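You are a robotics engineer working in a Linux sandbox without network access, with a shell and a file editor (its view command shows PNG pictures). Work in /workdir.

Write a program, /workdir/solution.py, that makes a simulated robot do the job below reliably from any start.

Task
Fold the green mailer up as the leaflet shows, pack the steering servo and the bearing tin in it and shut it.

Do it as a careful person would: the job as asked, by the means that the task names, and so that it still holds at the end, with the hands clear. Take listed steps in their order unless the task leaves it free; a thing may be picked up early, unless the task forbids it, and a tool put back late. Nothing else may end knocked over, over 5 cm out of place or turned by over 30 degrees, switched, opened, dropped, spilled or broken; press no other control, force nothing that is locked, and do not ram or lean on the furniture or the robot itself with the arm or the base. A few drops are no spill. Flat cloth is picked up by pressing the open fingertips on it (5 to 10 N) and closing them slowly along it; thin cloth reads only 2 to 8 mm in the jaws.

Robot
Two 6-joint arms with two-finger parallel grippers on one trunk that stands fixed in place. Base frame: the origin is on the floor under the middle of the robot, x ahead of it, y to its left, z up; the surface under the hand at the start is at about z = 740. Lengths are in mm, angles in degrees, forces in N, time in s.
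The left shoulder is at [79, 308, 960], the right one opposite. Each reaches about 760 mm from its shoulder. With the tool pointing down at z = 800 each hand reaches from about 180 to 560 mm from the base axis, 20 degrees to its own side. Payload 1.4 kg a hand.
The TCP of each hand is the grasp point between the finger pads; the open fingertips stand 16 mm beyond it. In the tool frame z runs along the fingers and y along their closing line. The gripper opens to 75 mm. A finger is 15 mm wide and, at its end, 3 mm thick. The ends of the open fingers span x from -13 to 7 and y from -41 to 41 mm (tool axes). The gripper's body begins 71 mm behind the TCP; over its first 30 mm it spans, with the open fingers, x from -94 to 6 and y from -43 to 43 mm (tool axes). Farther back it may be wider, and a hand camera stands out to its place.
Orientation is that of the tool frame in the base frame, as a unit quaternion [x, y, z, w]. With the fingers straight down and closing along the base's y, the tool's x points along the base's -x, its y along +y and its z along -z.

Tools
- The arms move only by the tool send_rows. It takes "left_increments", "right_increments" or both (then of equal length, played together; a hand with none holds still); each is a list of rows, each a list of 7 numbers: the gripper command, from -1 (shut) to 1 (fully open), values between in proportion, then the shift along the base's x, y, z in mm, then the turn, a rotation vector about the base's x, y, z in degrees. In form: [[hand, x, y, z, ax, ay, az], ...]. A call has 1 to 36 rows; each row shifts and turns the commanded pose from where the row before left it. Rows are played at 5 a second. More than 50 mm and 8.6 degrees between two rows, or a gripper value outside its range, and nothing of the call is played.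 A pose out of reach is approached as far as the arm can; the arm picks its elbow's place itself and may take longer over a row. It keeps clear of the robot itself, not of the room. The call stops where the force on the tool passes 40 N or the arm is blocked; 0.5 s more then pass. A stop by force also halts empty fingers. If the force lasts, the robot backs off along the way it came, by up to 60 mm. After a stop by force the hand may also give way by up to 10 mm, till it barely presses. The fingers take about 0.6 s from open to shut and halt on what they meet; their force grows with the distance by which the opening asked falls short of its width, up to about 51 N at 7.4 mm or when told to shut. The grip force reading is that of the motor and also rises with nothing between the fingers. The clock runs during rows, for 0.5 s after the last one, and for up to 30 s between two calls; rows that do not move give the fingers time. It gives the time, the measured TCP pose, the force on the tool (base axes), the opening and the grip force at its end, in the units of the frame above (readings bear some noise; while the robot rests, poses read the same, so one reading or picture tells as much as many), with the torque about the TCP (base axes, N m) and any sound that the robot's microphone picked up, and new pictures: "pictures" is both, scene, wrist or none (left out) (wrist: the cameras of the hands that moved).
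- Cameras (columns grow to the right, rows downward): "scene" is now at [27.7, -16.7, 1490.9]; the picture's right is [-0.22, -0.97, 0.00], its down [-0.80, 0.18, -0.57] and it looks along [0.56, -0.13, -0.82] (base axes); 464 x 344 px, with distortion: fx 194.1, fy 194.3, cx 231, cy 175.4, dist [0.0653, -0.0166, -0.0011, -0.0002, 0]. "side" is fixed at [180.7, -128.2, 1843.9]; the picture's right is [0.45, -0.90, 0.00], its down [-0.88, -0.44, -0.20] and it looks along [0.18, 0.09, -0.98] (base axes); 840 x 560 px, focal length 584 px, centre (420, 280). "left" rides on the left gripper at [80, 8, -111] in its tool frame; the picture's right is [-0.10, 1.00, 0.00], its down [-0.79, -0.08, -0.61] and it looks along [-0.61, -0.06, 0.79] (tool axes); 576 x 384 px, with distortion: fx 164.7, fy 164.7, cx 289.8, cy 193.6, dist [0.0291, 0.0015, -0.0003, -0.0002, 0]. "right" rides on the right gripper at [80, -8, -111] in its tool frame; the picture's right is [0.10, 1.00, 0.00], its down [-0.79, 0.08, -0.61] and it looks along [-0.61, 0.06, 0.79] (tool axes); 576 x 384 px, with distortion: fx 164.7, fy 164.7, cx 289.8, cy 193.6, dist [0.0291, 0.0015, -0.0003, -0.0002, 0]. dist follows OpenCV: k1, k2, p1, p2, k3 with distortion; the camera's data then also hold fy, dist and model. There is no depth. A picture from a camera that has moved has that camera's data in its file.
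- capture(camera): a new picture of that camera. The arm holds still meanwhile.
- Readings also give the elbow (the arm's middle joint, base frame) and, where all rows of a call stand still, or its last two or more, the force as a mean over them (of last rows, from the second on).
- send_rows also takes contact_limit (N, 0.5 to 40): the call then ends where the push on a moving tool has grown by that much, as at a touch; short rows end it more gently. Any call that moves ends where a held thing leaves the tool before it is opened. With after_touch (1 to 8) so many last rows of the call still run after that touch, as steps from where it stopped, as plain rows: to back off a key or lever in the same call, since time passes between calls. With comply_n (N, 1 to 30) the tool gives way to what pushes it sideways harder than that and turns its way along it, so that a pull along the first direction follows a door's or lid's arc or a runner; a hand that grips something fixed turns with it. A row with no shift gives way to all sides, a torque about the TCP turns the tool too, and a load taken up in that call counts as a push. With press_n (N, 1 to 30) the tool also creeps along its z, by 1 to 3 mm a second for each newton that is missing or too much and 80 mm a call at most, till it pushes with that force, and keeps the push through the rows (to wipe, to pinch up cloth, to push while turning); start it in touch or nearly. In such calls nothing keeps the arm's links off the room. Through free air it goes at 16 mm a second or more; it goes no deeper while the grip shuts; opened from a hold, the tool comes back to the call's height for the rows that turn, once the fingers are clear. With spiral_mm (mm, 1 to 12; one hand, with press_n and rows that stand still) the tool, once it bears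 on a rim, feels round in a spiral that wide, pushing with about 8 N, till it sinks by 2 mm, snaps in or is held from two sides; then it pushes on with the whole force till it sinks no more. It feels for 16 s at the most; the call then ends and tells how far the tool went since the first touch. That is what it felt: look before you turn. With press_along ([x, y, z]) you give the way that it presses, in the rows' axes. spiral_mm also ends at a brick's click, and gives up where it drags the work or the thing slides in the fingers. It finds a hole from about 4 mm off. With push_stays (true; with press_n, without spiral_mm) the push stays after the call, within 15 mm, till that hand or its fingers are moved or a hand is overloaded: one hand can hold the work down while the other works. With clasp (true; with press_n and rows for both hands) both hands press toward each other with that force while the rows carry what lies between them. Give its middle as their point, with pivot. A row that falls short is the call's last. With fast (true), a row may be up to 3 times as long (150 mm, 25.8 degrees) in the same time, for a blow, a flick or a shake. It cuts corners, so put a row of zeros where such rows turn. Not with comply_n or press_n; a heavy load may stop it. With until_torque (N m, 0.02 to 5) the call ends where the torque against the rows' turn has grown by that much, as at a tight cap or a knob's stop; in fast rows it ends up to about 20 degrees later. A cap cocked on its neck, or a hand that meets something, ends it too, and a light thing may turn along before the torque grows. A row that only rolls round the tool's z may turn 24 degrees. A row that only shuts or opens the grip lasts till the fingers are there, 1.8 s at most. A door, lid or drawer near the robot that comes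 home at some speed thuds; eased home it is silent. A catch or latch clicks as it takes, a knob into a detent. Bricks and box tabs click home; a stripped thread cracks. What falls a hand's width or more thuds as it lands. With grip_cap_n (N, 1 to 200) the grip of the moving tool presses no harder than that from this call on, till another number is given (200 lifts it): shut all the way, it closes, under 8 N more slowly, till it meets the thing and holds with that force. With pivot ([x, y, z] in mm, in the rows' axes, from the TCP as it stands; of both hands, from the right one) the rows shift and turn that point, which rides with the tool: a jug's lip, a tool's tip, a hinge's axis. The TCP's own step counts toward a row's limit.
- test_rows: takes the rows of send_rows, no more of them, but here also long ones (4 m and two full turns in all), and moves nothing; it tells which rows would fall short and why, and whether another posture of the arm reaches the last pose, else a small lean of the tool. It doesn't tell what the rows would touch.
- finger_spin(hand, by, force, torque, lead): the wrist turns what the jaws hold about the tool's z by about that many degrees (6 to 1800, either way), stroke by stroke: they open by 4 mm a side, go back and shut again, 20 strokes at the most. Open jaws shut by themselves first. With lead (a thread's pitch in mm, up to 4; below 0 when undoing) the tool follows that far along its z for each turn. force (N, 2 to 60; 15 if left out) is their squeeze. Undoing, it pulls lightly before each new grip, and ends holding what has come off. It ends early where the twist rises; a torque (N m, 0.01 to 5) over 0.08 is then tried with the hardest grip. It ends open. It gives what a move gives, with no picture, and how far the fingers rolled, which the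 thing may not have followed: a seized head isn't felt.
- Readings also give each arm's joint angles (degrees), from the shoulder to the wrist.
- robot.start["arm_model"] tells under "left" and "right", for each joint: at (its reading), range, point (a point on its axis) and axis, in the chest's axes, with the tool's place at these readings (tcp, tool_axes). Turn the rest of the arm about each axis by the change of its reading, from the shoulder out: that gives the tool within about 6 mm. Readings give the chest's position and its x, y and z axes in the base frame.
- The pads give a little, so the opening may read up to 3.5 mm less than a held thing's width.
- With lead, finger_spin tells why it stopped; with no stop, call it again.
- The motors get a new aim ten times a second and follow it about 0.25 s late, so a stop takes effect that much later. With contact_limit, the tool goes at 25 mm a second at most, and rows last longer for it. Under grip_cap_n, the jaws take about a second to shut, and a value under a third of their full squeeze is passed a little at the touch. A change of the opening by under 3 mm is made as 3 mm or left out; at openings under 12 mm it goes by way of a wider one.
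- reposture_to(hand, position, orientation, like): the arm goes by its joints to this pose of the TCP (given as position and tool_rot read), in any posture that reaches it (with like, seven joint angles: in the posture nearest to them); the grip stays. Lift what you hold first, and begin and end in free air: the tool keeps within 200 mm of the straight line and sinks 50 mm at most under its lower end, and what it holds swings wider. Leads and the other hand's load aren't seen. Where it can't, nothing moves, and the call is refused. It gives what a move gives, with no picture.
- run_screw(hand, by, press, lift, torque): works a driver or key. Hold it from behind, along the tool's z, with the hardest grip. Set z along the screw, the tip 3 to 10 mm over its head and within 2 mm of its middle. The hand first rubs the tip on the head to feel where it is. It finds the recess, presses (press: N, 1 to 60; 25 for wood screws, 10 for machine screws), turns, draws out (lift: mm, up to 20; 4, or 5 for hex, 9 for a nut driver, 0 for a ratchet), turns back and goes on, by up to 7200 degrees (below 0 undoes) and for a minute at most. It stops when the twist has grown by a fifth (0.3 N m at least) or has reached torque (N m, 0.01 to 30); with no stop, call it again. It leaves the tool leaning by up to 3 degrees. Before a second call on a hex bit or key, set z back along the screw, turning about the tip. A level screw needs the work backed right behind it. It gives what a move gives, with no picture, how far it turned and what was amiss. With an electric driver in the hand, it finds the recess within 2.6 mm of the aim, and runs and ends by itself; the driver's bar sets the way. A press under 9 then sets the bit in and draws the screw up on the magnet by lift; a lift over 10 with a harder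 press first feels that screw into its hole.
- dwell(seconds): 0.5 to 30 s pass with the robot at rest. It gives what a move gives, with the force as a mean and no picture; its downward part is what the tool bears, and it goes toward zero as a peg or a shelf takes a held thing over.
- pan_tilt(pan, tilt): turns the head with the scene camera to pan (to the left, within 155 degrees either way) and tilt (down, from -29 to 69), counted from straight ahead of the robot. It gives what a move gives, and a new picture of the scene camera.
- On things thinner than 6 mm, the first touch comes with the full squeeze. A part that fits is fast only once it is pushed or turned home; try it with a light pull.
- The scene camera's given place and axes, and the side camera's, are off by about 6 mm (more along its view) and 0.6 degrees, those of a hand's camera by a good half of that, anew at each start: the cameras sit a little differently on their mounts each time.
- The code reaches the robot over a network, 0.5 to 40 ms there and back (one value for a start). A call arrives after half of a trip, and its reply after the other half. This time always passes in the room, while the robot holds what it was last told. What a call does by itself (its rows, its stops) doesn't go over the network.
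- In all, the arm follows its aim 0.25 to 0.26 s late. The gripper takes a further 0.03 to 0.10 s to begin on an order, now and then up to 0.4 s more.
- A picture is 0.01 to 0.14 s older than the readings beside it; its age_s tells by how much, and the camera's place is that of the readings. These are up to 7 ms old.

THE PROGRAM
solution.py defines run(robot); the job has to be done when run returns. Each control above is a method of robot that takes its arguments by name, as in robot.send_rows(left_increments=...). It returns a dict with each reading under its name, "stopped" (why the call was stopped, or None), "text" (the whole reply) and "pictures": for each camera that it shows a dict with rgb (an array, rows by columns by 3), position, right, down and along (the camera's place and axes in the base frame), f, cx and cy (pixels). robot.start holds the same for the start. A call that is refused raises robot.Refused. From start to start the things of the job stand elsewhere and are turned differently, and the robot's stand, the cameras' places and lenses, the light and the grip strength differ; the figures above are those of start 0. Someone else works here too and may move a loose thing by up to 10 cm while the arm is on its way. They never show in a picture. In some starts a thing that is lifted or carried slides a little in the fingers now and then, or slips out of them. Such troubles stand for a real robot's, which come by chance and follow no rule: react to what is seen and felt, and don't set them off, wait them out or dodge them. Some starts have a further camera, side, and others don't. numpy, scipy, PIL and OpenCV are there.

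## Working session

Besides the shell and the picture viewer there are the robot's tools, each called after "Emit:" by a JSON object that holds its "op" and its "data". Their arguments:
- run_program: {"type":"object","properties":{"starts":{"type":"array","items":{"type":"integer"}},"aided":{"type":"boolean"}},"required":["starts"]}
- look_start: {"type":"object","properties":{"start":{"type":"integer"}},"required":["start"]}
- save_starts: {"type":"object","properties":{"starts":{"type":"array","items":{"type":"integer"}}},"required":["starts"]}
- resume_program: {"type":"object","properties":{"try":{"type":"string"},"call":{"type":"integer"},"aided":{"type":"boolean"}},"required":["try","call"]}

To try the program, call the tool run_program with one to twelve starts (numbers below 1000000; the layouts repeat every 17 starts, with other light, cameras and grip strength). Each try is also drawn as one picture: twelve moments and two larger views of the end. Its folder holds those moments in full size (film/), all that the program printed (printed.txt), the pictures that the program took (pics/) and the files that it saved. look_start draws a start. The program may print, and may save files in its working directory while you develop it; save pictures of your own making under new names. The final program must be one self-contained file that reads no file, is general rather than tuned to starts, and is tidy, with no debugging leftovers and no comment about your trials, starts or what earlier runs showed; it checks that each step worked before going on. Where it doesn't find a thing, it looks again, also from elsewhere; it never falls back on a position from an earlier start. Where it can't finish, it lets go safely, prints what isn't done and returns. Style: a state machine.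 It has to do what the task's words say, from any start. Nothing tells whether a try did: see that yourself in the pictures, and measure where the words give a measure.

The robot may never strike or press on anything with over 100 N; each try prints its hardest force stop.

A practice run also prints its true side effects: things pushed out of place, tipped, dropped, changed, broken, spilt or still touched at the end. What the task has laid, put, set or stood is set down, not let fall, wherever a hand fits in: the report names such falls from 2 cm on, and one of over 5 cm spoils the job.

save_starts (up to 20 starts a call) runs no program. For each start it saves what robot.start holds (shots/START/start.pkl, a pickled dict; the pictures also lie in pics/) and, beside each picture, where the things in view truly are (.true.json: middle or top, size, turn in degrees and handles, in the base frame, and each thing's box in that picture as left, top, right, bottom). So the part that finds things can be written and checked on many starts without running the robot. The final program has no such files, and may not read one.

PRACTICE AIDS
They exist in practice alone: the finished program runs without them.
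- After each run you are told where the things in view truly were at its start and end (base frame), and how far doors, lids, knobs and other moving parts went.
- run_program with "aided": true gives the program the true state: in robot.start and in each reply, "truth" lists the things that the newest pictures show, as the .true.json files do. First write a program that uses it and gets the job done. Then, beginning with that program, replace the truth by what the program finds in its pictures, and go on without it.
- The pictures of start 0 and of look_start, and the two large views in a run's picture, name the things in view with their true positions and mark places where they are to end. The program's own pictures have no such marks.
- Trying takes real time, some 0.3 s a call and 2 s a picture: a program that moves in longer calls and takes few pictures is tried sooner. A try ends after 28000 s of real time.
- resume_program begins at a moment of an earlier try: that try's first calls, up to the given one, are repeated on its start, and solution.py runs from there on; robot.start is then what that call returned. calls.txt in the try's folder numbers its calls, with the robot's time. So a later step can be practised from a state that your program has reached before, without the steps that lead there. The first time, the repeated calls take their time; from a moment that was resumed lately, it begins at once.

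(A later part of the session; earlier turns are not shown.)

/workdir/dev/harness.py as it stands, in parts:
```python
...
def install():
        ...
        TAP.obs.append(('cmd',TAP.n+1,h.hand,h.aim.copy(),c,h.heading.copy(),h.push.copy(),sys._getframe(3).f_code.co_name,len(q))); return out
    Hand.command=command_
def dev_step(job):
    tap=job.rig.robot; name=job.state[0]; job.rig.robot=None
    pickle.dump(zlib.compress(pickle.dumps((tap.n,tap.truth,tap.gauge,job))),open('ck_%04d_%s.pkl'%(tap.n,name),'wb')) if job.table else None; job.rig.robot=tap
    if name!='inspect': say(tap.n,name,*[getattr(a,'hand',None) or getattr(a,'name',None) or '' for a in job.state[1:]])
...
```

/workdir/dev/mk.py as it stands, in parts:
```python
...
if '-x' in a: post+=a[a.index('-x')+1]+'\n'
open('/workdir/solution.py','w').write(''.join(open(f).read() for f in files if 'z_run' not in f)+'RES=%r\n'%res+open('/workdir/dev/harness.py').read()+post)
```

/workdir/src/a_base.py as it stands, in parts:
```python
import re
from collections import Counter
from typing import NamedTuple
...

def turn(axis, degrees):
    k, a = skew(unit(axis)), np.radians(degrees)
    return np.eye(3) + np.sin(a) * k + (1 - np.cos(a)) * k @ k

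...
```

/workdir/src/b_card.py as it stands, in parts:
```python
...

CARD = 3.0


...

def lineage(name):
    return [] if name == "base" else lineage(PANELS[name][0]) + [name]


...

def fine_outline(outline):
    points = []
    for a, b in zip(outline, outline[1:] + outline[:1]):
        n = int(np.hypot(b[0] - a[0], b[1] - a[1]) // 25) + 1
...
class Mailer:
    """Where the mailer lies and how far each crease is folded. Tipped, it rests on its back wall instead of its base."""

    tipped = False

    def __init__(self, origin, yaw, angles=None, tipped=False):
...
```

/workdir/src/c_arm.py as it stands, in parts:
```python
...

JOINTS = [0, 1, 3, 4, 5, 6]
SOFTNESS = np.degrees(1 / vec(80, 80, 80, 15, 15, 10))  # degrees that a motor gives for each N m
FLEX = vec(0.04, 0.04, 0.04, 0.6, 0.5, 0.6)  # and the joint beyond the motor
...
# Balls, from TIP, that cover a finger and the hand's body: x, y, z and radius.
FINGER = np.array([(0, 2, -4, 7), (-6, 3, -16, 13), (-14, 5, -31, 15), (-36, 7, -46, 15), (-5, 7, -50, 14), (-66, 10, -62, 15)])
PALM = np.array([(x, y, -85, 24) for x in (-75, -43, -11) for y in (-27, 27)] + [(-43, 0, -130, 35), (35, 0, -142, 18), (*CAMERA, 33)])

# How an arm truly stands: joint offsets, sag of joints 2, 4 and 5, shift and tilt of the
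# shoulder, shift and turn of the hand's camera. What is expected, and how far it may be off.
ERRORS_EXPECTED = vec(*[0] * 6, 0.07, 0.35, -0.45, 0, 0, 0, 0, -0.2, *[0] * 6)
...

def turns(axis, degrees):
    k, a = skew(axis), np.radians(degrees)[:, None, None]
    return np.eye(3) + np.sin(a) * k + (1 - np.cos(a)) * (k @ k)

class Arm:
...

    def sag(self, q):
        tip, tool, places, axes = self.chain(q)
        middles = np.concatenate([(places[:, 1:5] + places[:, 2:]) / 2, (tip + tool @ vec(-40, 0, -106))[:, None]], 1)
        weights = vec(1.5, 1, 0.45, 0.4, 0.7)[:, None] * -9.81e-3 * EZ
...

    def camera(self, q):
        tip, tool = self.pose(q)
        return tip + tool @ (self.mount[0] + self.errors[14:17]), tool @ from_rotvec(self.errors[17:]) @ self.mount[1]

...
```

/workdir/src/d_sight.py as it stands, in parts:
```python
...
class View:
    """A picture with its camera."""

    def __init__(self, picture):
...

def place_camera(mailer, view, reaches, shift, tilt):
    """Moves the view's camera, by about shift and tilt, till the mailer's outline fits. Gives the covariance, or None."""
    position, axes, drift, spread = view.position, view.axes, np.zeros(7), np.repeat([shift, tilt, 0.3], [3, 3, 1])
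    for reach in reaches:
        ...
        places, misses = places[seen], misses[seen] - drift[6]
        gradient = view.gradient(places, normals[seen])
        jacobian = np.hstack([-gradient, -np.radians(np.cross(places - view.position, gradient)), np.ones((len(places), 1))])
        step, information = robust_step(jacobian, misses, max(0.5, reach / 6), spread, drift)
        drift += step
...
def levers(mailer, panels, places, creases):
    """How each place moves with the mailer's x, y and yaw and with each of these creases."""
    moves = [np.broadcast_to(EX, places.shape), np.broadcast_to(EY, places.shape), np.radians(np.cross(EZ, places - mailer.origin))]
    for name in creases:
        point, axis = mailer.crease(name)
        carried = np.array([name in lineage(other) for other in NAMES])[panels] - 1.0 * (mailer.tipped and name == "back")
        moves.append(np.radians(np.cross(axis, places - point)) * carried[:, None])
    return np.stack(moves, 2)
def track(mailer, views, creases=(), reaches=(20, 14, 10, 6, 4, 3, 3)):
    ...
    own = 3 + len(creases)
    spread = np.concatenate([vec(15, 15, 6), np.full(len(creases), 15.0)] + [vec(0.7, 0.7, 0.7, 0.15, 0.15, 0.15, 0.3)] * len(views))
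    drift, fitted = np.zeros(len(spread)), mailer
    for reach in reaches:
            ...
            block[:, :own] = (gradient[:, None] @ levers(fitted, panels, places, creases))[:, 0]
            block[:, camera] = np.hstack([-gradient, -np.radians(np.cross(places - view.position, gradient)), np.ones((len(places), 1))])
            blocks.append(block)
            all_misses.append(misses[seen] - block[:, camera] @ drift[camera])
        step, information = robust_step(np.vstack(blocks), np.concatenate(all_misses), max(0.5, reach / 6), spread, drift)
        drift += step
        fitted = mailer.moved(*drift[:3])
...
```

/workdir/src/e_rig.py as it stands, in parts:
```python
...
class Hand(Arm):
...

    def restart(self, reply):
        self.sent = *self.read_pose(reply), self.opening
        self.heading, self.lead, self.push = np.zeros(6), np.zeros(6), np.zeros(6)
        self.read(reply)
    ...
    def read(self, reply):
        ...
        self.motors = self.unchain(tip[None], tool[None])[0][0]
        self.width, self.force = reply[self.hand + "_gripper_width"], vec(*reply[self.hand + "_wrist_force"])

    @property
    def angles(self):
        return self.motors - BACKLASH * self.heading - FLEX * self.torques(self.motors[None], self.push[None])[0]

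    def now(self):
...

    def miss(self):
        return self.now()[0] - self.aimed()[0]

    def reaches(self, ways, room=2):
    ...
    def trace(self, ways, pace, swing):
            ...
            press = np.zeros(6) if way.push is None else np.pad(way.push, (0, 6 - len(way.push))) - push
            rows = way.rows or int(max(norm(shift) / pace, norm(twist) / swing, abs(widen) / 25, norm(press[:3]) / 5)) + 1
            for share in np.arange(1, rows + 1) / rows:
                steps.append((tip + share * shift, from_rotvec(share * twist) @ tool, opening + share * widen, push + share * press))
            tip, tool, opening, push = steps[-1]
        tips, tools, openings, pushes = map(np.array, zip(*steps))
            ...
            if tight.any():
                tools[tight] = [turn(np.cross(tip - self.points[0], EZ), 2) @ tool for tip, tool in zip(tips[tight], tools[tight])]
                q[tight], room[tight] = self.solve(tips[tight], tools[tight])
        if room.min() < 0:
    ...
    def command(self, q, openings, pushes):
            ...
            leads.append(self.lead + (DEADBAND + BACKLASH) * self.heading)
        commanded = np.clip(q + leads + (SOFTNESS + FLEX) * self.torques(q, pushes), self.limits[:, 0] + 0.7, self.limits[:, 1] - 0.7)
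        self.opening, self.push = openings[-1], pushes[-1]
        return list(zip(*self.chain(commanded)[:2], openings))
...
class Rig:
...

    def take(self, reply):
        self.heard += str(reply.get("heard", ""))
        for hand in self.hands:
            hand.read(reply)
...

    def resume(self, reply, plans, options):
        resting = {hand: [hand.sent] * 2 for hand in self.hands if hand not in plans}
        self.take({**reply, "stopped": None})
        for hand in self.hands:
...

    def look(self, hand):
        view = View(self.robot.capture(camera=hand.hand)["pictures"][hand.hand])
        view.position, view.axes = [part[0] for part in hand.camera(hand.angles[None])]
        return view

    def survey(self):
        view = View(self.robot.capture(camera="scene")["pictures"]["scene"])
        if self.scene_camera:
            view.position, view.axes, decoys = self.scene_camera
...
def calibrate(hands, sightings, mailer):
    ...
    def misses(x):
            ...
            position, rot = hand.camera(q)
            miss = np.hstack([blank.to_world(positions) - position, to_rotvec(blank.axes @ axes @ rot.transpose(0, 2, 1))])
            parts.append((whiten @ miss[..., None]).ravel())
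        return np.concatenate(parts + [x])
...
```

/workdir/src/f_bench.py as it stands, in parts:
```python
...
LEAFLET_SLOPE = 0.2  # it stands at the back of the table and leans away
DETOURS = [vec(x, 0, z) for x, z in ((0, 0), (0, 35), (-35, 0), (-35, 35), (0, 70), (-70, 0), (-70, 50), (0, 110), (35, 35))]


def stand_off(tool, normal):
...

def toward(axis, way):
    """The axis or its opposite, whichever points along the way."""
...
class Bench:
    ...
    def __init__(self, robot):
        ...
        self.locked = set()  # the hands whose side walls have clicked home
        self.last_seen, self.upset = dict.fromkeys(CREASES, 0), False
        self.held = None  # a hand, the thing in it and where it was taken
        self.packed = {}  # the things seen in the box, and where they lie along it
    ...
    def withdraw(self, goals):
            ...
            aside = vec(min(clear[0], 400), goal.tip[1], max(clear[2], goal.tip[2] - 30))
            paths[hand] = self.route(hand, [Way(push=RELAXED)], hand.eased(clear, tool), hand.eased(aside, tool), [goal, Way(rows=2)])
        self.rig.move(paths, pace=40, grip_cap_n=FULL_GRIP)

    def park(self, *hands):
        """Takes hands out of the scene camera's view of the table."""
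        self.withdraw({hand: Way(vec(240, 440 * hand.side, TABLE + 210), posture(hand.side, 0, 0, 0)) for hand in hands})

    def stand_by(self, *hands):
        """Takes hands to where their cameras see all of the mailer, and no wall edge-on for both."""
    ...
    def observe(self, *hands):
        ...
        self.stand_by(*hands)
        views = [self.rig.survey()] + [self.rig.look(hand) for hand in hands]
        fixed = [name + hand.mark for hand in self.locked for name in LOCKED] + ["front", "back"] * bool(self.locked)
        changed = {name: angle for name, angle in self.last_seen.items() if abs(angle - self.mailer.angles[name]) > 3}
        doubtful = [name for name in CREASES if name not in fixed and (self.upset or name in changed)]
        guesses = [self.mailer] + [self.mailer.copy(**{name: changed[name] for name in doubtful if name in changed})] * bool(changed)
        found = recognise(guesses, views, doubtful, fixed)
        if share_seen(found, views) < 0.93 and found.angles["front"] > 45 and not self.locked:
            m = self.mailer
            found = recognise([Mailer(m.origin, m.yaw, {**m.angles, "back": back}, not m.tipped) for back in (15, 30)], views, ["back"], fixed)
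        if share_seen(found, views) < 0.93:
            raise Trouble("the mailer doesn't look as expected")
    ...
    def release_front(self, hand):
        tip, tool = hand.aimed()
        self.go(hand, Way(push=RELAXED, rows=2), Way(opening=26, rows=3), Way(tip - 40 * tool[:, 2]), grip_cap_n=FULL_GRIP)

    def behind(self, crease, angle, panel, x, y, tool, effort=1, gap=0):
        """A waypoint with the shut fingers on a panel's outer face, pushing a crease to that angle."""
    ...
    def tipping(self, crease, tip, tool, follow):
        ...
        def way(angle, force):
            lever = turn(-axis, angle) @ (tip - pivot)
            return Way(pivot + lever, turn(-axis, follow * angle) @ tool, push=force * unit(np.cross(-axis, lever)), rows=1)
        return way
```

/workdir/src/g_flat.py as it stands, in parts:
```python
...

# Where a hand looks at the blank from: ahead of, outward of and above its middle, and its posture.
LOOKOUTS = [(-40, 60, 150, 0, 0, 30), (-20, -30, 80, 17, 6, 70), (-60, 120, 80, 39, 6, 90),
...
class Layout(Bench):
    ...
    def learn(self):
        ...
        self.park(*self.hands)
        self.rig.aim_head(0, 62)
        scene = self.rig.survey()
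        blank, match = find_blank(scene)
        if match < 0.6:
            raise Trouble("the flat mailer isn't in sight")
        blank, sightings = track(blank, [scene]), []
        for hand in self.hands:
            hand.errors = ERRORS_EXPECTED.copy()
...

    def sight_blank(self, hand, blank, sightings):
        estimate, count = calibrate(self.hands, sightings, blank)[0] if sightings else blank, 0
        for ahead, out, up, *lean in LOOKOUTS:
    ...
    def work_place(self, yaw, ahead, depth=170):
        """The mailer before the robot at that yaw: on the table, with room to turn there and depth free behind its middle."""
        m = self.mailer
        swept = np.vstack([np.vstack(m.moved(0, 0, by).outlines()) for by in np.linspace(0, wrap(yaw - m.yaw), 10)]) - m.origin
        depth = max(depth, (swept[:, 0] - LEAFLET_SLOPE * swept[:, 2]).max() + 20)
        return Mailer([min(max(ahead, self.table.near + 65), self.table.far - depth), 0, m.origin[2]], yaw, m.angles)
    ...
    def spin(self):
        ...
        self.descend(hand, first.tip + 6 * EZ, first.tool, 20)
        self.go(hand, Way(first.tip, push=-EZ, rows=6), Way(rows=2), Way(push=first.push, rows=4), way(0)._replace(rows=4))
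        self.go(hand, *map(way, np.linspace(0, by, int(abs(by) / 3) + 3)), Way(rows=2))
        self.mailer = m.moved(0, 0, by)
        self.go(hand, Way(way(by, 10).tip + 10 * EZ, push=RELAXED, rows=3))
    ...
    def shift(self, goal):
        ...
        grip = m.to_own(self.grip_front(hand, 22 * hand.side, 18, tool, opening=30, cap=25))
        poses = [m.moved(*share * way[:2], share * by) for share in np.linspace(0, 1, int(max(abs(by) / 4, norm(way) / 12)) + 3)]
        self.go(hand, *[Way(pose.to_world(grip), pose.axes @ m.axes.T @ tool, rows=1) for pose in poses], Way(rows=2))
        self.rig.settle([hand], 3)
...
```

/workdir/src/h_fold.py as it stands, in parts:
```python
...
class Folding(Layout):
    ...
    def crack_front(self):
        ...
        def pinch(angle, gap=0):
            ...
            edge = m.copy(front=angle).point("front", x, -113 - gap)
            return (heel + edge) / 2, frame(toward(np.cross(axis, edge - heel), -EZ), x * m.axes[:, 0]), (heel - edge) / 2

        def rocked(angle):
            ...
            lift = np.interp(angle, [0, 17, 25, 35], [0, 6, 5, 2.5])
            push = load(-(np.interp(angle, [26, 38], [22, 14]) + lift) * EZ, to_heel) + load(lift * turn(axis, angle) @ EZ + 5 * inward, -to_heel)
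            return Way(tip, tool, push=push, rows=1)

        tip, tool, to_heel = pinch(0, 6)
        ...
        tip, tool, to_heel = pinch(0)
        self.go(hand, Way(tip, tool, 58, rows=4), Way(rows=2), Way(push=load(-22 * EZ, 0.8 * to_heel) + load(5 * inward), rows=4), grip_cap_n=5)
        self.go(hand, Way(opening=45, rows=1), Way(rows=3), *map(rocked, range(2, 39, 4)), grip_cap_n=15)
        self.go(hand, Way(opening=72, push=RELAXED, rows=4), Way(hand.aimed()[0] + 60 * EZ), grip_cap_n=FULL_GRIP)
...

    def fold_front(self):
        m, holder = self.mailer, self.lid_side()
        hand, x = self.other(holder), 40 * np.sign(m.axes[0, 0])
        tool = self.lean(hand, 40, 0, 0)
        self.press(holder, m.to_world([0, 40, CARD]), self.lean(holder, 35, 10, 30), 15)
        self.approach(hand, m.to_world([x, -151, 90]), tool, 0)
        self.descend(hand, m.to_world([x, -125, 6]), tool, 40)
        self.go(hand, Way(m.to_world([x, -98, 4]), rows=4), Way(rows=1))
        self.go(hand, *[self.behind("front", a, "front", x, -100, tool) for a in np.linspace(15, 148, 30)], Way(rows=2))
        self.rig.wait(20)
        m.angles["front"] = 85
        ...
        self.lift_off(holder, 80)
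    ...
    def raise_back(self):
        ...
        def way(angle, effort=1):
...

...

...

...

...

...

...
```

```bash
cd /workdir && python3 - <<'E'
exec(open('/workdir/dev/ed.py').read())
sub('a','import re\n','''"""Folds the green mailer up as its leaflet shows, packs the steering servo and the bearing tin, and shuts it.

The program keeps a model of the mailer (its place and the angle of each crease) and fits it to the pictures.
The flat blank also serves as the target that shows how the soft arms truly stand. A state machine, Job, looks
at the mailer after every step and goes on with the first thing that is still to do:

    learn         find the blank and the things; calibrate the arms and the scene camera
    clear         put the things where the blank won't sweep over them
    slide, spin   lay the blank sideways before the robot
    crack_front, fold_front, crack_back, raise_back, shift, fold_back
                  stand the front and back walls up, and turn the lid to the back
    fold_ears     fold the four ears in
    make_side     raise each side wall, roll it over the ears and click it home
    fold_wing     fold the lid's wings
    pack          set each thing down in the box
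    crack_tuck, shut
                  bend the tuck flap in and shut the lid
    recover, seek, set_upright, open_lid, press_lid
                  get back on course after trouble

Lengths are in mm, angles in degrees and forces in N.
"""
import re
''')
sub('a','def turn(axis, degrees):\n','def turn(axis, degrees):\n    """The matrix of a turn about an axis."""\n')
sub('b','''    """Where the mailer lies and how far each crease is folded. Tipped, it rests on its back wall instead of its base."""

    tipped = False
''','''    """Where the mailer lies and how far each crease is folded. Tipped, it rests on its back wall, not its base."""
''')
sub('b','CARD = 3.0\n','CARD = 3.0  # its thickness\n')
sub('b','def lineage(name):\n','def lineage(name):\n    """The creases that lie between the base and a panel."""\n')
sub('b','def fine_outline(outline):\n','def fine_outline(outline):\n    """An outline with its long edges divided, so that they can bend in a distorted picture."""\n')
sub('c','''FINGER = np.array([(0, 2, -4, 7), (-6, 3, -16, 13), (-14, 5, -31, 15), (-36, 7, -46, 15), (-5, 7, -50, 14), (-66, 10, -62, 15)])
PALM = np.array([(x, y, -85, 24) for x in (-75, -43, -11) for y in (-27, 27)] + [(-43, 0, -130, 35), (35, 0, -142, 18), (*CAMERA, 33)])
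''','''FINGER = np.array([(0, 2, -4, 7), (-6, 3, -16, 13), (-14, 5, -31, 15),
                   (-36, 7, -46, 15), (-5, 7, -50, 14), (-66, 10, -62, 15)])
PALM = np.array([(x, y, -85, 24) for x in (-75, -43, -11) for y in (-27, 27)]
                + [(-43, 0, -130, 35), (35, 0, -142, 18), (*CAMERA, 33)])
''')
sub('c','JOINTS = [0, 1, 3, 4, 5, 6]\n','JOINTS = [0, 1, 3, 4, 5, 6]  # the readings that belong to joints that move\n')
sub('c','    def sag(self, q):\n','    def sag(self, q):\n        """How far the arm\'s own weight bends each joint."""\n')
sub('c','    def camera(self, q):\n','    def camera(self, q):\n        """Where the hand\'s camera truly is at these motor angles."""\n')
sub('c','def turns(axis, degrees):\n','def turns(axis, degrees):\n    """The matrices of many turns about one unit axis."""\n')
# sight
sub('d','''def place_camera(mailer, view, reaches, shift, tilt):
    """Moves the view's camera, by about shift and tilt, till the mailer's outline fits. Gives the covariance, or None."""
''','''def camera_jacobian(view, places, gradient):
    """How the outline's points move in the picture with the camera's shift and turn, and with the edges' blur."""
    swing = np.radians(np.cross(places - view.position, gradient))
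    return np.hstack([-gradient, -swing, np.ones((len(places), 1))])


def place_camera(mailer, view, reaches, shift, tilt):
    """Moves the view's camera, by about shift and tilt, till the mailer's outline fits.

    Gives the covariance of its pose, or None if the outline doesn't fit."""
''')
sub('d','''        gradient = view.gradient(places, normals[seen])
        jacobian = np.hstack([-gradient, -np.radians(np.cross(places - view.position, gradient)), np.ones((len(places), 1))])
''','''        jacobian = camera_jacobian(view, places, view.gradient(places, normals[seen]))
''')
sub('d','''    moves = [np.broadcast_to(EX, places.shape), np.broadcast_to(EY, places.shape), np.radians(np.cross(EZ, places - mailer.origin))]
''','''    moves = [np.broadcast_to(axis, places.shape) for axis in (EX, EY)]
    moves.append(np.radians(np.cross(EZ, places - mailer.origin)))
''')
sub('d','''        carried = np.array([name in lineage(other) for other in NAMES])[panels] - 1.0 * (mailer.tipped and name == "back")
''','''        carried = np.array([name in lineage(other) for other in NAMES], float)[panels]
        if mailer.tipped and name == "back":
            carried -= 1
''')
sub('d','''    spread = np.concatenate([vec(15, 15, 6), np.full(len(creases), 15.0)] + [vec(0.7, 0.7, 0.7, 0.15, 0.15, 0.15, 0.3)] * len(views))
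''','''    spread = vec(15, 15, 6, *[15] * len(creases), *[0.7, 0.7, 0.7, 0.15, 0.15, 0.15, 0.3] * len(views))
''')
sub('d','''            block[:, camera] = np.hstack([-gradient, -np.radians(np.cross(places - view.position, gradient)), np.ones((len(places), 1))])
''','''            block[:, camera] = camera_jacobian(view, places, gradient)
''')
sub('d','''        step, information = robust_step(np.vstack(blocks), np.concatenate(all_misses), max(0.5, reach / 6), spread, drift)
''','''        if not blocks:
            break
        step, _ = robust_step(np.vstack(blocks), np.concatenate(all_misses), max(0.5, reach / 6), spread, drift)
''')
sub('d','''    """A picture with its camera."""
''','''    """A picture with its camera. Its evidence is positive where it shows green card, negative where bare table."""
''')
# rig
sub('e','''            rows = way.rows or int(max(norm(shift) / pace, norm(twist) / swing, abs(widen) / 25, norm(press[:3]) / 5)) + 1
            for share in np.arange(1, rows + 1) / rows:
                steps.append((tip + share * shift, from_rotvec(share * twist) @ tool, opening + share * widen, push + share * press))
''','''            needed = max(norm(shift) / pace, norm(twist) / swing, abs(widen) / 25, norm(press[:3]) / 5)
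            rows = way.rows or int(needed) + 1
            for share in np.arange(1, rows + 1) / rows:
                steps.append((tip + share * shift, from_rotvec(share * twist) @ tool,
                              opening + share * widen, push + share * press))
''')
sub('e','''                tools[tight] = [turn(np.cross(tip - self.points[0], EZ), 2) @ tool for tip, tool in zip(tips[tight], tools[tight])]
''','''                tools[tight] = [turn(np.cross(tip - self.points[0], EZ), 2) for tip in tips[tight]] @ tools[tight]
''')
sub('e','''        commanded = np.clip(q + leads + (SOFTNESS + FLEX) * self.torques(q, pushes), self.limits[:, 0] + 0.7, self.limits[:, 1] - 0.7)
''','''        commanded = q + leads + (SOFTNESS + FLEX) * self.torques(q, pushes)
        commanded = np.clip(commanded, self.limits[:, 0] + 0.7, self.limits[:, 1] - 0.7)
''')
sub('e','''            miss = np.hstack([blank.to_world(positions) - position, to_rotvec(blank.axes @ axes @ rot.transpose(0, 2, 1))])
''','''            twist = to_rotvec(blank.axes @ axes @ rot.transpose(0, 2, 1))
            miss = np.hstack([blank.to_world(positions) - position, twist])
''')
sub('e','''        self.width, self.force = reply[self.hand + "_gripper_width"], vec(*reply[self.hand + "_wrist_force"])
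''','''        self.width = reply[self.hand + "_gripper_width"]
''')
sub('e','    def restart(self, reply):\n','    def restart(self, reply):\n        """Takes the pose that is read for the one commanded, as the robot does after a stop."""\n')
sub('e','    def angles(self):\n','    def angles(self):\n        """The joints\' angles beyond the motors\' play and flex."""\n')
sub('e','    def miss(self):\n','    def miss(self):\n        """How far the fingertips are from their aim."""\n')
sub('e','    def resume(self, reply, plans, options):\n','    def resume(self, reply, plans, options):\n        """Plays the rest of a call that was cut short; a hand at rest first takes up its push again."""\n')
sub('e','    def take(self, reply):\n','    def take(self, reply):\n        """Notes a reply\'s readings and sounds. A stop or a pose out of reach is trouble."""\n')
sub('e','    def look(self, hand):\n','    def look(self, hand):\n        """A view of a hand\'s camera, placed by the calibrated arm."""\n')
sub('e','    def survey(self):\n','    def survey(self):\n        """A view of the scene camera, placed as calibrated once it is."""\n')
# bench
sub('f','''DETOURS = [vec(x, 0, z) for x, z in ((0, 0), (0, 35), (-35, 0), (-35, 35), (0, 70), (-70, 0), (-70, 50), (0, 110), (35, 35))]
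''','''DETOURS = [vec(x, 0, z) for x, z in ((0, 0), (0, 35), (-35, 0), (-35, 35), (0, 70),
                                     (-70, 0), (-70, 50), (0, 110), (35, 35))]
''')
sub('f','''            paths[hand] = self.route(hand, [Way(push=RELAXED)], hand.eased(clear, tool), hand.eased(aside, tool), [goal, Way(rows=2)])
''','''            first, last = hand.eased(clear, tool), hand.eased(aside, tool)
            paths[hand] = self.route(hand, [Way(push=RELAXED)], first, last, [goal, Way(rows=2)])
''')
sub('f','''        self.withdraw({hand: Way(vec(240, 440 * hand.side, TABLE + 210), posture(hand.side, 0, 0, 0)) for hand in hands})
''','''        self.withdraw({hand: Way(vec(240, 440 * hand.side, TABLE + 210), posture(hand.side, 0, 0, 0))
                       for hand in hands})
''')
sub('f','''        changed = {name: angle for name, angle in self.last_seen.items() if abs(angle - self.mailer.angles[name]) > 3}
        doubtful = [name for name in CREASES if name not in fixed and (self.upset or name in changed)]
        guesses = [self.mailer] + [self.mailer.copy(**{name: changed[name] for name in doubtful if name in changed})] * bool(changed)
        found = recognise(guesses, views, doubtful, fixed)
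        if share_seen(found, views) < 0.93 and found.angles["front"] > 45 and not self.locked:
            m = self.mailer
            found = recognise([Mailer(m.origin, m.yaw, {**m.angles, "back": back}, not m.tipped) for back in (15, 30)], views, ["back"], fixed)
''','''        changed = {name: angle for name, angle in self.last_seen.items() if abs(angle - m.angles[name]) > 3}
        doubtful = [name for name in CREASES if name not in fixed and (self.upset or name in changed)]
        as_before = m.copy(**{name: changed[name] for name in doubtful if name in changed})
        found = recognise([m, as_before] if changed else [m], views, doubtful, fixed)
        if share_seen(found, views) < 0.93 and found.angles["front"] > 45 and not self.locked:
            rocked = [Mailer(m.origin, m.yaw, {**m.angles, "back": back}, not m.tipped) for back in (15, 30)]
            found = recognise(rocked, views, ["back"], fixed)
''')
sub('f','''        views = [self.rig.survey()] + [self.rig.look(hand) for hand in hands]
''','''        m, views = self.mailer, [self.rig.survey()] + [self.rig.look(hand) for hand in hands]
''')
sub('f','''        self.go(hand, Way(push=RELAXED, rows=2), Way(opening=26, rows=3), Way(tip - 40 * tool[:, 2]), grip_cap_n=FULL_GRIP)
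''','''        self.go(hand, Way(push=RELAXED, rows=2), Way(opening=26, rows=3), Way(tip - 40 * tool[:, 2]),
                grip_cap_n=FULL_GRIP)
''')
sub('f','''            return Way(pivot + lever, turn(-axis, follow * angle) @ tool, push=force * unit(np.cross(-axis, lever)), rows=1)
''','''            push = force * unit(np.cross(-axis, lever))
            return Way(pivot + lever, turn(-axis, follow * angle) @ tool, push=push, rows=1)
''')
sub('f','''        self.last_seen, self.upset = dict.fromkeys(CREASES, 0), False
''','''        self.last_seen = dict.fromkeys(CREASES, 0)  # the creases' angles in the latest pictures
        self.upset = False  # whether trouble may have changed any crease since
''')
sub('f','''def toward(axis, way):''','''def pad_reach(tool, across, normal):
    """How far one open finger, whose back looks across, reaches from the end of its pad along a normal."""
    return 6 * abs(tool[:, 0] @ normal) + max(0, -3 * across @ normal)


def toward(axis, way):''')
# flat
sub('g','''        """The mailer before the robot at that yaw: on the table, with room to turn there and depth free behind its middle."""
        m = self.mailer
        swept = np.vstack([np.vstack(m.moved(0, 0, by).outlines()) for by in np.linspace(0, wrap(yaw - m.yaw), 10)]) - m.origin
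''','''        """The mailer before the robot at that yaw, with room to turn there and depth free behind its middle."""
        m = self.mailer
        on_the_way = [m.moved(0, 0, by) for by in np.linspace(0, wrap(yaw - m.yaw), 10)]
        swept = np.vstack([outline for pose in on_the_way for outline in pose.outlines()]) - m.origin
''')
sub('g','''        self.go(hand, Way(first.tip, push=-EZ, rows=6), Way(rows=2), Way(push=first.push, rows=4), way(0)._replace(rows=4))
''','''        self.go(hand, Way(first.tip, push=-EZ, rows=6), Way(rows=2), Way(push=first.push, rows=4),
                way(0)._replace(rows=4))
''')
sub('g','''        poses = [m.moved(*share * way[:2], share * by) for share in np.linspace(0, 1, int(max(abs(by) / 4, norm(way) / 12)) + 3)]
''','''        shares = np.linspace(0, 1, int(max(abs(by) / 4, norm(way) / 12)) + 3)
        poses = [m.moved(*share * way[:2], share * by) for share in shares]
''')
sub('g','''        self.rig.aim_head(0, 62)
        scene = self.rig.survey()
        blank, match = find_blank(scene)
        if match < 0.6:
            raise Trouble("the flat mailer isn't in sight")
        blank, sightings = track(blank, [scene]), []
''','''        blank, sightings = self.seek_blank(), []
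''')
sub('g','''    def sight_blank(self, hand, blank, sightings):
''','''    def seek_blank(self):
        """Turns the head till the scene camera shows the flat blank. Gives its place."""
        for pan, tilt in GAZES:
            self.rig.aim_head(pan, tilt)
            scene = self.rig.survey()
            blank, match = find_blank(scene)
            if match > 0.6:
                return track(blank, [scene])
        raise Trouble("the flat mailer isn't in sight")

    def sight_blank(self, hand, blank, sightings):
        """Adds views of the blank from a hand's lookouts to the sightings."""
''')
sub('g','''# Where a hand looks at the blank from''','''GAZES = [(0, 62), (0, 50), (20, 58), (-20, 58)]  # the head's pan and tilt
# Where a hand looks at the blank from''')
# fold
sub('h','''            return (heel + edge) / 2, frame(toward(np.cross(axis, edge - heel), -EZ), x * m.axes[:, 0]), (heel - edge) / 2
''','''            tool = frame(toward(np.cross(axis, edge - heel), -EZ), x * m.axes[:, 0])
            return (heel + edge) / 2, tool, (heel - edge) / 2
''')
sub('h','''            push = load(-(np.interp(angle, [26, 38], [22, 14]) + lift) * EZ, to_heel) + load(lift * turn(axis, angle) @ EZ + 5 * inward, -to_heel)
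            return Way(tip, tool, push=push, rows=1)
''','''            on_heel = load(-(np.interp(angle, [26, 38], [22, 14]) + lift) * EZ, to_heel)
            on_edge = load(lift * turn(axis, angle) @ EZ + 5 * inward, -to_heel)
            return Way(tip, tool, push=on_heel + on_edge, rows=1)
''')
sub('h','''        self.go(hand, Way(tip, tool, 58, rows=4), Way(rows=2), Way(push=load(-22 * EZ, 0.8 * to_heel) + load(5 * inward), rows=4), grip_cap_n=5)
''','''        bearing_down = load(-22 * EZ, 0.8 * to_heel) + load(5 * inward)
        self.go(hand, Way(tip, tool, 58, rows=4), Way(rows=2), Way(push=bearing_down, rows=4), grip_cap_n=5)
''')
sub('h','''    def fold_front(self):
''','''    def fold_front(self):
        """Holds the base down, gets under the cracked front wall and pushes it up and over."""
''')
sub('h','''        tool = self.lean(hand, 40, 0, 0)
        self.press(''','''        tool = self.lean(hand, 40, 0, 0)

        def way(angle, effort=1):
            return self.behind("front", angle, "front", x, -100, tool, effort)

        self.press(''')
sub('h','''*[self.behind("front", a, "front", x, -100, tool) for a in np.linspace(15, 148, 30)]''','''*map(way, np.linspace(15, 148, 30))''')
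sub('h','''*[self.behind("front", a, "front", x, -100, tool, 0) for a in range(140, 59, -8)]''','''*[way(a, 0) for a in range(140, 59, -8)]''')
sub('h','''            return self.behind("back", angle, "tuck", 10 * far, 232, self.lean(hand, np.interp(angle, [25, 70], [50, 55]), 10, 0), effort)
''','''            tool = self.lean(hand, np.interp(angle, [25, 70], [50, 55]), 10, 0)
            return self.behind("back", angle, "tuck", 10 * far, 232, tool, effort)
''')
sub('h','''    def fold_back(self):
''','''    def fold_back(self):
        """Holds a side flap down and pushes the back wall up and over by the lid."""
''')
sub('h','''            tool = self.lean(hand, 60, np.interp(angle, [40, 90], [8.6, -5.2]), np.interp(angle, [40, 80, 140], [-15, -8, -42]))
            pushing = self.behind("back", angle, "lid", np.interp(angle, [65, 100], [-100, -50]), 172, tool, effort, gap)
''','''            ahead, bearing = np.interp(angle, [40, 90], [8.6, -5.2]), np.interp(angle, [40, 80, 140], [-15, -8, -42])
            x, tool = np.interp(angle, [65, 100], [-100, -50]), self.lean(hand, 60, ahead, bearing)
            pushing = self.behind("back", angle, "lid", x, 172, tool, effort, gap)
''')
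sub('h','''    def fold_ears(self, hand, walls):
''','''    def fold_ears(self, hand, walls):
        """Holds the base down and pushes the ears of these walls in, on a hand's side."""
''')
sub('h','''            name, y, leans = (wall + "_ear" + hand.mark, *((72, [-20, 5, 17]) if wall == "back" else (-72, [22, 0, -12])))
''','''            name = wall + "_ear" + hand.mark
            y, leans = (72, [-20, 5, 17]) if wall == "back" else (-72, [22, 0, -12])
''')
sub('h','''            pad = rolled.point(inner, 197 * s, -8) - normal * (6 * abs(tool[:, 0] @ normal) + max(0, -3 * across @ normal))
''','''            pad = rolled.point(inner, 197 * s, -8) - normal * pad_reach(tool, across, normal)
''')
sub('h','''        for angles in (np.linspace(start - 3, 90, 22), np.linspace(95, 165, 15), np.linspace(169, 200, 9), np.linspace(206, 245, 8)):
            self.go(hand, *map(way, angles), Way(rows=2))
''','''        for stretch in ((start - 3, 90, 22), (95, 165, 15), (169, 200, 9), (206, 245, 8)):
            self.go(hand, *map(way, np.linspace(*stretch)), Way(rows=2))
''')
sub('h','''        def way(a):
            rolled''','''        def way(a):
            """The three creases fold one after the other, by a degrees in all."""
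            rolled''')
sub('h','''        def astride(width, height, opening, push=0):
            return Way(m.to_world([-hand.side * (92.2 - width / 2), -8, height]), tool, opening, -push * EZ, rows=2)
''','''        def astride(width, height, opening, push=0, rows=2):
            return Way(m.to_world([-hand.side * (92.2 - width / 2), -8, height]), tool, opening, -push * EZ, rows)
''')
sub('h','''            self.go(hand, astride(10, 22, 0, 10), astride(10, 12, 0, min(2 * grip, 20))._replace(rows=6), Way(rows=2), grip_cap_n=grip)
''','''            self.go(hand, astride(10, 22, 0, 10), astride(10, 12, 0, min(2 * grip, 20), rows=6), Way(rows=2),
                    grip_cap_n=grip)
''')
sub('h','''        self.go(hand, Way(clear), Way(clear + 110 * self.outward(hand) + 18 * EZ, self.lean(hand, 15, 15, 0)), grip_cap_n=FULL_GRIP)
''','''        aside = clear + 110 * self.outward(hand) + 18 * EZ
        self.go(hand, Way(clear), Way(aside, self.lean(hand, 15, 15, 0)), grip_cap_n=FULL_GRIP)
''')
# lid
sub('i','''normal * (6 * abs(tool[:, 0] @ normal) + max(0, -3 * across @ normal))''','''normal * pad_reach(tool, across, normal)''')
sub('i','''        for angles in (np.linspace(start - 8, start + 40, 13), np.linspace(start + 46, 106, 11), np.linspace(111, 161, 10)):
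            self.go(hand, *map(way, angles), Way(rows=2))
''','''        for stretch in ((start - 8, start + 40, 13), (start + 46, 106, 11), (111, 161, 10)):
            self.go(hand, *map(way, np.linspace(*stretch)), Way(rows=2))
''')
sub('i','''        self.go(hand, Way(first.tip - 40 * first.tool[:, 2]), Way(first.tip, rows=4), Way(opening=0, rows=2), Way(rows=3))
''','''        self.go(hand, Way(first.tip - 40 * first.tool[:, 2]), Way(first.tip, rows=4),
                Way(opening=0, rows=2), Way(rows=3))
''')
sub('i','''        self.go(hand, *[way(a, 0) for a in (64, 57, 49, 42)], Way(opening=25, rows=2), Way(last.tip - 55 * last.tool[:, 2]))
''','''        self.go(hand, *[way(a, 0) for a in (64, 57, 49)], last,
                Way(opening=25, rows=2), Way(last.tip - 55 * last.tool[:, 2]))
''')
sub('i','''        self.go(hand, *[way(a, 0) for a in np.linspace(LID_BACK + 4, 16, 10)], Way(way(16, 0, 12).tip - 70 * tool[:, 2]))
''','''        self.go(hand, *[way(a, 0) for a in np.linspace(LID_BACK + 4, 16, 10)],
                Way(way(16, 0, 12).tip - 70 * tool[:, 2]))
''')
sub('i','''            tool, flap = self.beside_lid(hand, m.angles["back"] - 90 + lid + lower + angle - lag), bent.placements()["tuck"][0]
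''','''            tool = self.beside_lid(hand, m.angles["back"] - 90 + lid + lower + angle - lag)
            flap = bent.placements()["tuck"][0]
''')
sub('i','''        def felt(angle):
            spot = m.copy(lid=lid + 5, tuck=angle).point("tuck", x, 247.5) + hand.miss()
            return least_squares(lambda a: m.copy(lid=a[0], tuck=a[1]).point("tuck", x, 247.5) - spot, [lid + 5, angle]).x
''','''        def touched(angles):
            return m.copy(lid=angles[0], tuck=angles[1]).point("tuck", x, 247.5)

        def felt(angle):
            """The angles of the lid and the flap, going by where the fingers are."""
            aimed = [lid + 5, angle]
            spot = touched(aimed) + hand.miss()
            return least_squares(lambda angles: touched(angles) - spot, aimed).x
''')
sub('i','''        bent = self.mailer.copy(lid=lid, tuck=tuck)
        return cradle(bent, "tuck", -37 * hand.side, 253, self.beside_lid(hand, 0.87 * lid - 22), gap)._replace(push=push)
''','''        bent, tool = self.mailer.copy(lid=lid, tuck=tuck), self.beside_lid(hand, 0.87 * lid - 22)
        return cradle(bent, "tuck", -37 * hand.side, 253, tool, gap)._replace(push=push)
''')
sub('i','''            push = np.interp(angle, [90, 110, TUCK_FOLD], [4.8, 5.3, 4.8]) * unit(np.interp(angle, [112, TUCK_FOLD], [0.28, 0]) * m.axes[:, 1] - EZ)
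''','''            down = unit(np.interp(angle, [112, TUCK_FOLD], [0.28, 0]) * m.axes[:, 1] - EZ)
            push = np.interp(angle, [90, 110, TUCK_FOLD], [4.8, 5.3, 4.8]) * down
''')
sub('i','''            push = np.interp(lid, [3, 15, 25], [0, 1, 0]) * m.copy(lid=lid).normal("lid") - np.interp(lid, [18, 35, 55], [5.3, 3, 2]) * EZ
            return self.on_tuck(hand, lid, TUCK_FOLD, 0, push)
''','''            cracking = np.interp(lid, [3, 15, 25], [0, 1, 0]) * m.copy(lid=lid).normal("lid")
            return self.on_tuck(hand, lid, TUCK_FOLD, 0, cracking - np.interp(lid, [18, 35, 55], [5.3, 3, 2]) * EZ)
''')
sub('i','''        self.go(hand, Way(first.tip + 60 * self.outward(hand) + 50 * EZ, tool, 0), Way(first.tip, rows=4), way(start - 4, 1), way(start, 2), Way(rows=1))
        if hand.miss()[2] < -16:
            raise Trouble("the lid isn't under the fingers")
''','''        self.go(hand, Way(first.tip + 60 * self.outward(hand) + 50 * EZ, tool, 0), Way(first.tip, rows=4),
                way(start - 4, 1), way(start, 2), Way(rows=1))
        if not -16 < hand.miss()[2] < 10:
            raise Trouble("the lid isn't felt where it should be")
''')
sub('i','''    def hold_front(self, hand):
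''','''    def hold_front(self, hand):
        """Holds the box down by its front wall."""
''')
# pack
sub('j','''                self.go(hand, hand.eased(vec(x, y * hand.side, TABLE + 200), posture(hand.side, 10, 0, 30), 0), Way(rows=2), pace=40)
''','''                lookout = hand.eased(vec(x, y * hand.side, TABLE + 200), posture(hand.side, 10, 0, 30), 0)
                self.go(hand, lookout, Way(rows=2), pace=40)
''')
sub('j','''        grasp = self.grasp_on(hand, thing, EX - np.interp(norm(apart), [200, 350], [1.5, 0]) * apart / max(norm(apart), 1))
''','''        to_mailer = -np.interp(norm(apart), [200, 350], [1.5, 0]) * apart / max(norm(apart), 1)
        grasp = self.grasp_on(hand, thing, EX + to_mailer)
''')
sub('j','''        astray = np.maximum(0, 70 - room) * 5 + np.maximum(0, 435 - hand.side * grid[..., 1]) * 8
        astray += 0.3 * norm(grid - vec(405, 435 * hand.side, TABLE), axis=2) + 3 * np.maximum(0, abs(grid[..., 0] - 430) - 35)
        spot = grid[np.unravel_index(astray.argmin(), astray.shape)] + GRIP_HEIGHT * EZ
        self.carry(Way(hand.aimed()[0] + 12 * EZ, rows=3), Way(spot + 12 * EZ, posture(hand.side, 0, 35, 0)), Way(rows=1))
''','''        cramped, in_the_way = np.maximum(0, 70 - room), np.maximum(0, ASIDE - hand.side * grid[..., 1])
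        awkward = np.maximum(0, abs(grid[..., 0] - 430) - 35)
        cost = 5 * cramped + 8 * in_the_way + 0.3 * norm(grid - vec(405, ASIDE * hand.side, TABLE), axis=2) + 3 * awkward
        spot = grid[np.unravel_index(cost.argmin(), cost.shape)] + GRIP_HEIGHT * EZ
        self.carry(Way(hand.aimed()[0] + 12 * EZ, rows=3),
                   Way(spot + 12 * EZ, posture(hand.side, 0, 35, 0)), Way(rows=1))
''')
sub('j','''# of the fingertips over what a thing lies on
''','''# of the fingertips over what a thing lies on
ASIDE = 435  # how far to the side a thing is well clear of the turning blank
''')
sub('j','''        return len(self.locked) == 2 and thing.place is not None and (abs(self.mailer.to_own(thing.place)[:2]) < (80, 52)).all()

    def pack(self, thing):
''','''        if len(self.locked) < 2 or thing.place is None:
            return False
        return (abs(self.mailer.to_own(thing.place)[:2]) < (80, 52)).all()

    def note_packed(self, scene):
        """Counts a thing as packed once the scene camera shows it in the box."""
        for thing in self.things:
            if thing not in self.packed and self.in_box(thing):
                thing.spot(scene, self.mailer.origin, 75, 2, 0.2)
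                if self.in_box(thing):
                    self.packed[thing] = self.mailer.to_own(thing.place)[0]

    def pack(self, thing):
        """Carries a thing over the side wall, ahead of the lid's wing, and sets it down in a free half of the box."""
''')
sub('j','''        beside, over, spot = m.to_world([190 * s, -45, 98]), m.to_world([x, -45, 98]), m.to_world([x, 3, CARD + GRIP_HEIGHT])
''','''        beside, over, within, spot = m.to_world([(190 * s, -45, 98), (x, -45, 98), (x, -10, 78),
                                                 (x, 3, CARD + GRIP_HEIGHT)])
''')
sub('j','''        self.carry(Way(tip + rise * EZ, rows=4), Way(beside * vec(1, 1, 0) + vec(25, 0, tip[2] + rise), self.lean(hand, 0, 35, 0)))
''','''        self.carry(Way(tip + rise * EZ, rows=4),
                   Way(vec(beside[0] + 25, beside[1], tip[2] + rise), self.lean(hand, 0, 35, 0)))
''')
sub('j','''        self.carry(Way(over), Way(rows=1), Way(m.to_world([x, -10, 78]), self.lean(hand, -7 * np.sign(x * s), 35, 0)), Way(spot + 18 * EZ), Way(rows=1), pace=15)
''','''        self.carry(Way(over), Way(rows=1), Way(within, self.lean(hand, -7 * np.sign(x * s), 35, 0)),
                   Way(spot + 18 * EZ), Way(rows=1), pace=15)
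''')
sub('j','''        self.carry(Way(vec(*tip[:2], TABLE + 92)), Way(vec(*grasp.tip[:2], TABLE + 92)), Way(grasp.tip + 20 * EZ, grasp.tool))
''','''        self.carry(Way(vec(*tip[:2], TABLE + 92)), Way(vec(*grasp.tip[:2], TABLE + 92)),
                   Way(grasp.tip + 20 * EZ, grasp.tool))
''')
# job
sub('k','''    """Each state is a method with its arguments. INSPECT picks the next step from what it sees;
    a step leads back to INSPECT, or to RECOVER if it meets with trouble."""

    TRIES = {"learn": 4, "slide": 10, "spin": 5, "crack_front": 8, "shift": 10, "seek": 8, "clear": 6, "pack": 6, "inspect": 150, "recover": 25}
''','''    """A state is the name of a method with its arguments.

        learn -> inspect -> a step -> inspect -> ... -> done
        any state, on trouble -> recover -> inspect
        any state, once its tries are used up -> give_up

    The state inspect checks in new pictures what the last step has done, and picks the next one by that."""

    USUAL_TRIES = 4
    TRIES = dict(slide=10, spin=5, crack_front=8, shift=10, seek=8, clear=6, pack=6, inspect=150, recover=25)
''')
sub('k','''    def step(self, name, *arguments):
''','''    def step(self, name, *arguments):
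        """Runs a state and gives the next one."""
''')
sub('k','self.TRIES.get(name, 4)','self.TRIES.get(name, self.USUAL_TRIES)')
sub('k','''        self.state, self.tries = ("learn",), Counter()
''','''        self.state, self.tries = ("learn",), Counter()
        self.troubles = (Trouble, robot.Refused, ValueError)  # the last from a fit or a path that has no solution
''')
sub('k','''        except (Trouble, self.rig.robot.Refused) as trouble:
            print(f"{name}''','''        except self.troubles as trouble:
            print(f"{name}''')
sub('k','''            except (Trouble, self.rig.robot.Refused) as trouble:''','''            except self.troubles as trouble:''')
sub('k','''        self.rig.move({hand: [Way(push=RELAXED), Way(opening=min(hand.width + 14, 75) if hand.width > 1 else 0, rows=3)]
                       for hand in self.hands}, grip_cap_n=FULL_GRIP)
''','''        openings = {hand: min(hand.width + 14, 75) if hand.width > 1 else 0 for hand in self.hands}
        self.rig.move({hand: [Way(push=RELAXED), Way(opening=opening, rows=3)] for hand, opening in openings.items()},
                      grip_cap_n=FULL_GRIP)
''')
sub('k','''    def finish(self):
        for _ in range(4):''','''    def finish(self):
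        """Gets the hands clear and tells how far the job has got."""
        for _ in range(self.USUAL_TRIES):''')
sub('k','''        scene = self.observe(*self.hands)
        for thing in self.things:
            if thing not in self.packed and self.in_box(thing) and thing.spot(scene, self.mailer.origin, 75, 2, 0.2) and self.in_box(thing):
                self.packed[thing] = self.mailer.to_own(thing.place)[0]
''','''        """Looks at the mailer with all three cameras and gives the first step that is still to do."""
        self.note_packed(self.observe(*self.hands))
''')
sub('k','''    def off(self, goal, distance, angle):
''','''    def off(self, goal, distance, angle):
        """Whether the mailer lies farther than that from where it is wanted."""
''')
sub('k','''            walls = [wall for wall in ("back", "front") if self.short_of(f"{wall}_ear{hand.mark}", 68, 55, "fold_ears", hand)]
''','''            walls = [wall for wall in ("back", "front")
                     if self.short_of(f"{wall}_ear{hand.mark}", 68, 55, "fold_ears", hand)]
''')
sub('k','abs(thing.place[1]) < 405','abs(thing.place[1]) < ASIDE - 30')
# the harness still wants the force reading
sub('/workdir/dev/harness.py',"    Hand.command=command_\n","    Hand.command=command_\n    def read_(h,r): read(h,r); h.force=vec(*r[h.hand+'_wrist_force'])\n    Hand.read=read_\n")
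E
awk 'length>120 {print FILENAME":"FNR":"length":"$0}' src/*.py; rm -rf tmp/src16; cp -r src tmp/src16; sed -i 's/norm(hand.miss()) > 24/norm(hand.miss()) > 16/' tmp/src16/i_lid.py
export OMP_NUM_THREADS=1; (python3 dev/replay.py src 78.52 tmp/n52.pkl & python3 dev/replay.py tmp/src16 78.60 tmp/n60.pkl; wait); python3 dev/same.py tmp/o52.pkl tmp/n52.pkl; python3 dev/same.py tmp/o60.pkl tmp/n60.pkl
```

```text
src/j_pack.py:84:121:        cost = 5 * cramped + 8 * in_the_way + 0.3 * norm(grid - vec(405, ASIDE * hand.side, TABLE), axis=2) + 3 * awkward
pack: the bearing tin isn't in the jaws
pack: the bearing tin isn't in the jaws
The mailer is folded, packed and shut.
78.52 598 calls, left 0 34 s
shut: the lid doesn't come down freely
The mailer is folded, packed and shut.
78.60 657 calls, left 0 40 s
598 598 worst 1.0274936046439365e-07
657 657 worst 4.930475244746546e-07
```

```bash
cd /workdir && python3 - <<'E'
exec(open('/workdir/dev/ed.py').read())
sub('j','''        awkward = np.maximum(0, abs(grid[..., 0] - 430) - 35)
        cost = 5 * cramped + 8 * in_the_way + 0.3 * norm(grid - vec(405, ASIDE * hand.side, TABLE), axis=2) + 3 * awkward
''','''        far, awkward = norm(grid - vec(405, ASIDE * hand.side, TABLE), axis=2), np.maximum(0, abs(grid[..., 0] - 430) - 35)
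        cost = 5 * cramped + 8 * in_the_way + 0.3 * far + 3 * awkward
'''.replace("far, awkward = norm(grid - vec(405, ASIDE * hand.side, TABLE), axis=2), np","far = norm(grid - vec(405, ASIDE * hand.side, TABLE), axis=2)\n        awkward = np"))
E
python3 dev/mk.py final; cp -r src old/src_082; python3 - <<'E'
import ast,re,collections
s=open('/workdir/solution.py').read(); t=ast.parse(s)
words=collections.Counter(re.findall(r'[A-Za-z_]\w*',s))
for n in ast.walk(t):
    if isinstance(n,(ast.FunctionDef,ast.ClassDef)) and words[n.name]<2: print('unused def',n.name)
    if isinstance(n,ast.FunctionDef):
        st={x.id for x in ast.walk(n) if isinstance(x,ast.Name) and isinstance(x.ctx,ast.Store)}|{a.arg for a in n.args.args}
        ld={x.id for x in ast.walk(n) if isinstance(x,ast.Name) and isinstance(x.ctx,ast.Load)}
        u=st-ld-{'_','self'}
        if u: print('unused local',n.name,u)
for n in t.body:
    if isinstance(n,ast.Assign):
        for x in ast.walk(n.targets[0]):
            if isinstance(x,ast.Name) and words[x.id]<2: print('unused const',x.id)
at=collections.Counter(x.attr for x in ast.walk(t) if isinstance(x,ast.Attribute) and isinstance(x.ctx,ast.Load))
print('attrs never read',{x.attr for x in ast.walk(t) if isinstance(x,ast.Attribute) and isinstance(x.ctx,ast.Store)}-set(at))
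print(len(s.splitlines()),max(map(len,s.splitlines())))
print([l for l in s.splitlines() if re.search(r'open\(|truth|print\(|DEV|TODO|start \d|trial|earlier',l)])
E
grep -n "#" solution.py | cut -c1-150
```

```text
attrs never read set()
2024 120
['            print(f"{name}: {trouble}")', '                print(f"letting go: {trouble}")', '            print("The mailer is folded, packed and shut.")', '        print(f"Gave up at the step {self.state[1]}. Not done: {\', \'.join(undone + [\'shutting the lid\'])}.")']
37:FIELD = ((0, 900), (-750, 750))  # the part of the room that is searched, in x and y
86:# ------------------------------------------------------------------ the mailer
87:# Its own frame: x along the base to the right, y toward the lid, z up from the table.
89:CARD = 3.0  # its thickness
126:LOCKED = dict(outer=89.6, top=81, inner=99, front_ear=89.5, back_ear=89.5)  # a finished side
220:# ------------------------------------------------------------------ the arms
222:JOINTS = [0, 1, 3, 4, 5, 6]  # the readings that belong to joints that move
223:SOFTNESS = np.degrees(1 / vec(80, 80, 80, 15, 15, 10))  # degrees that a motor gives for each N m
224:FLEX = vec(0.04, 0.04, 0.04, 0.6, 0.5, 0.6)  # and the joint beyond the motor
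225:DEADBAND = vec(0.33, 1.05, 0.7, 0.7, 0.74, 0.58)  # degrees that a joint trails by friction
226:JITTER = vec(0.12, 0.18, 0.22, 0.25, 0.25, 0.5)  # misses too small to mend
228:TIP = vec(-1, 0, 16)  # midway between the fingertips, in the tool frame
229:CAMERA = vec(87, 0, -136)  # the middle of the hand camera's housing, from TIP
231:STAND = 170  # how far ahead the robot's own stand reaches
232:SIDE = 500  # how far to its side a hand goes of its own accord; the table may end at a wall
233:# Balls, from TIP, that cover a finger and the hand's body: x, y, z and radius.
239:# How an arm truly stands: joint offsets, sag of joints 2, 4 and 5, shift and tilt of the
240:# shoulder, shift and turn of the hand's camera. What is expected, and how far it may be off.
349:# ------------------------------------------------------------------ seeing
378:        self.light = green / wood_light  # this and pallor are against the table's wood
688:# ------------------------------------------------------------------ moving
937:# ------------------------------------------------------------------ what all steps share
941:LEAFLET_SLOPE = 0.2  # it stands at the back of the table and leans away
968:        self.locked = set()  # the hands whose side walls have clicked home
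969:        self.last_seen = dict.fromkeys(CREASES, 0)  # the creases' angles in the latest pictures
970:        self.upset = False  # whether trouble may have changed any crease since
971:        self.held = None  # a hand, the thing in it and where it was taken
972:        self.packed = {}  # the things seen in the box, and where they lie along it
1138:# ------------------------------------------------------------------ steps: getting ready
1140:GAZES = [(0, 62), (0, 50), (20, 58), (-20, 58)]  # the head's pan and tilt
1141:# Where a hand looks at the blank from: ahead of, outward of and above its middle, and its posture.
1219:        stroke = 1.4 * way + 10 * unit(way)  # the fingertip slips as it drags
1281:# ------------------------------------------------------------------ steps: folding
1282:# A crease holds stiffly till it cracks, and then springs back by about two fifths. So each one is
1283:# cracked first, then folded far beyond its angle and held there for a while.
1524:# ------------------------------------------------------------------ steps: the lid
1526:LID_BACK = -30  # how far the lid is bent back for it to stay upright
1527:TUCK_FOLD = 122  # how far the tuck flap is bent while the lid comes down
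1633:        m, lag = self.mailer, 59  # the fingers stand at that angle to the flap
1746:# ------------------------------------------------------------------ steps: the things
1748:GRIP_HEIGHT = 7.5  # of the fingertips over what a thing lies on
1749:ASIDE = 435  # how far to the side a thing is well clear of the turning blank
1877:# ------------------------------------------------------------------ the state machine
1894:        self.troubles = (Trouble, robot.Refused, ValueError)  # the last from a fit or a path that has no solution
```

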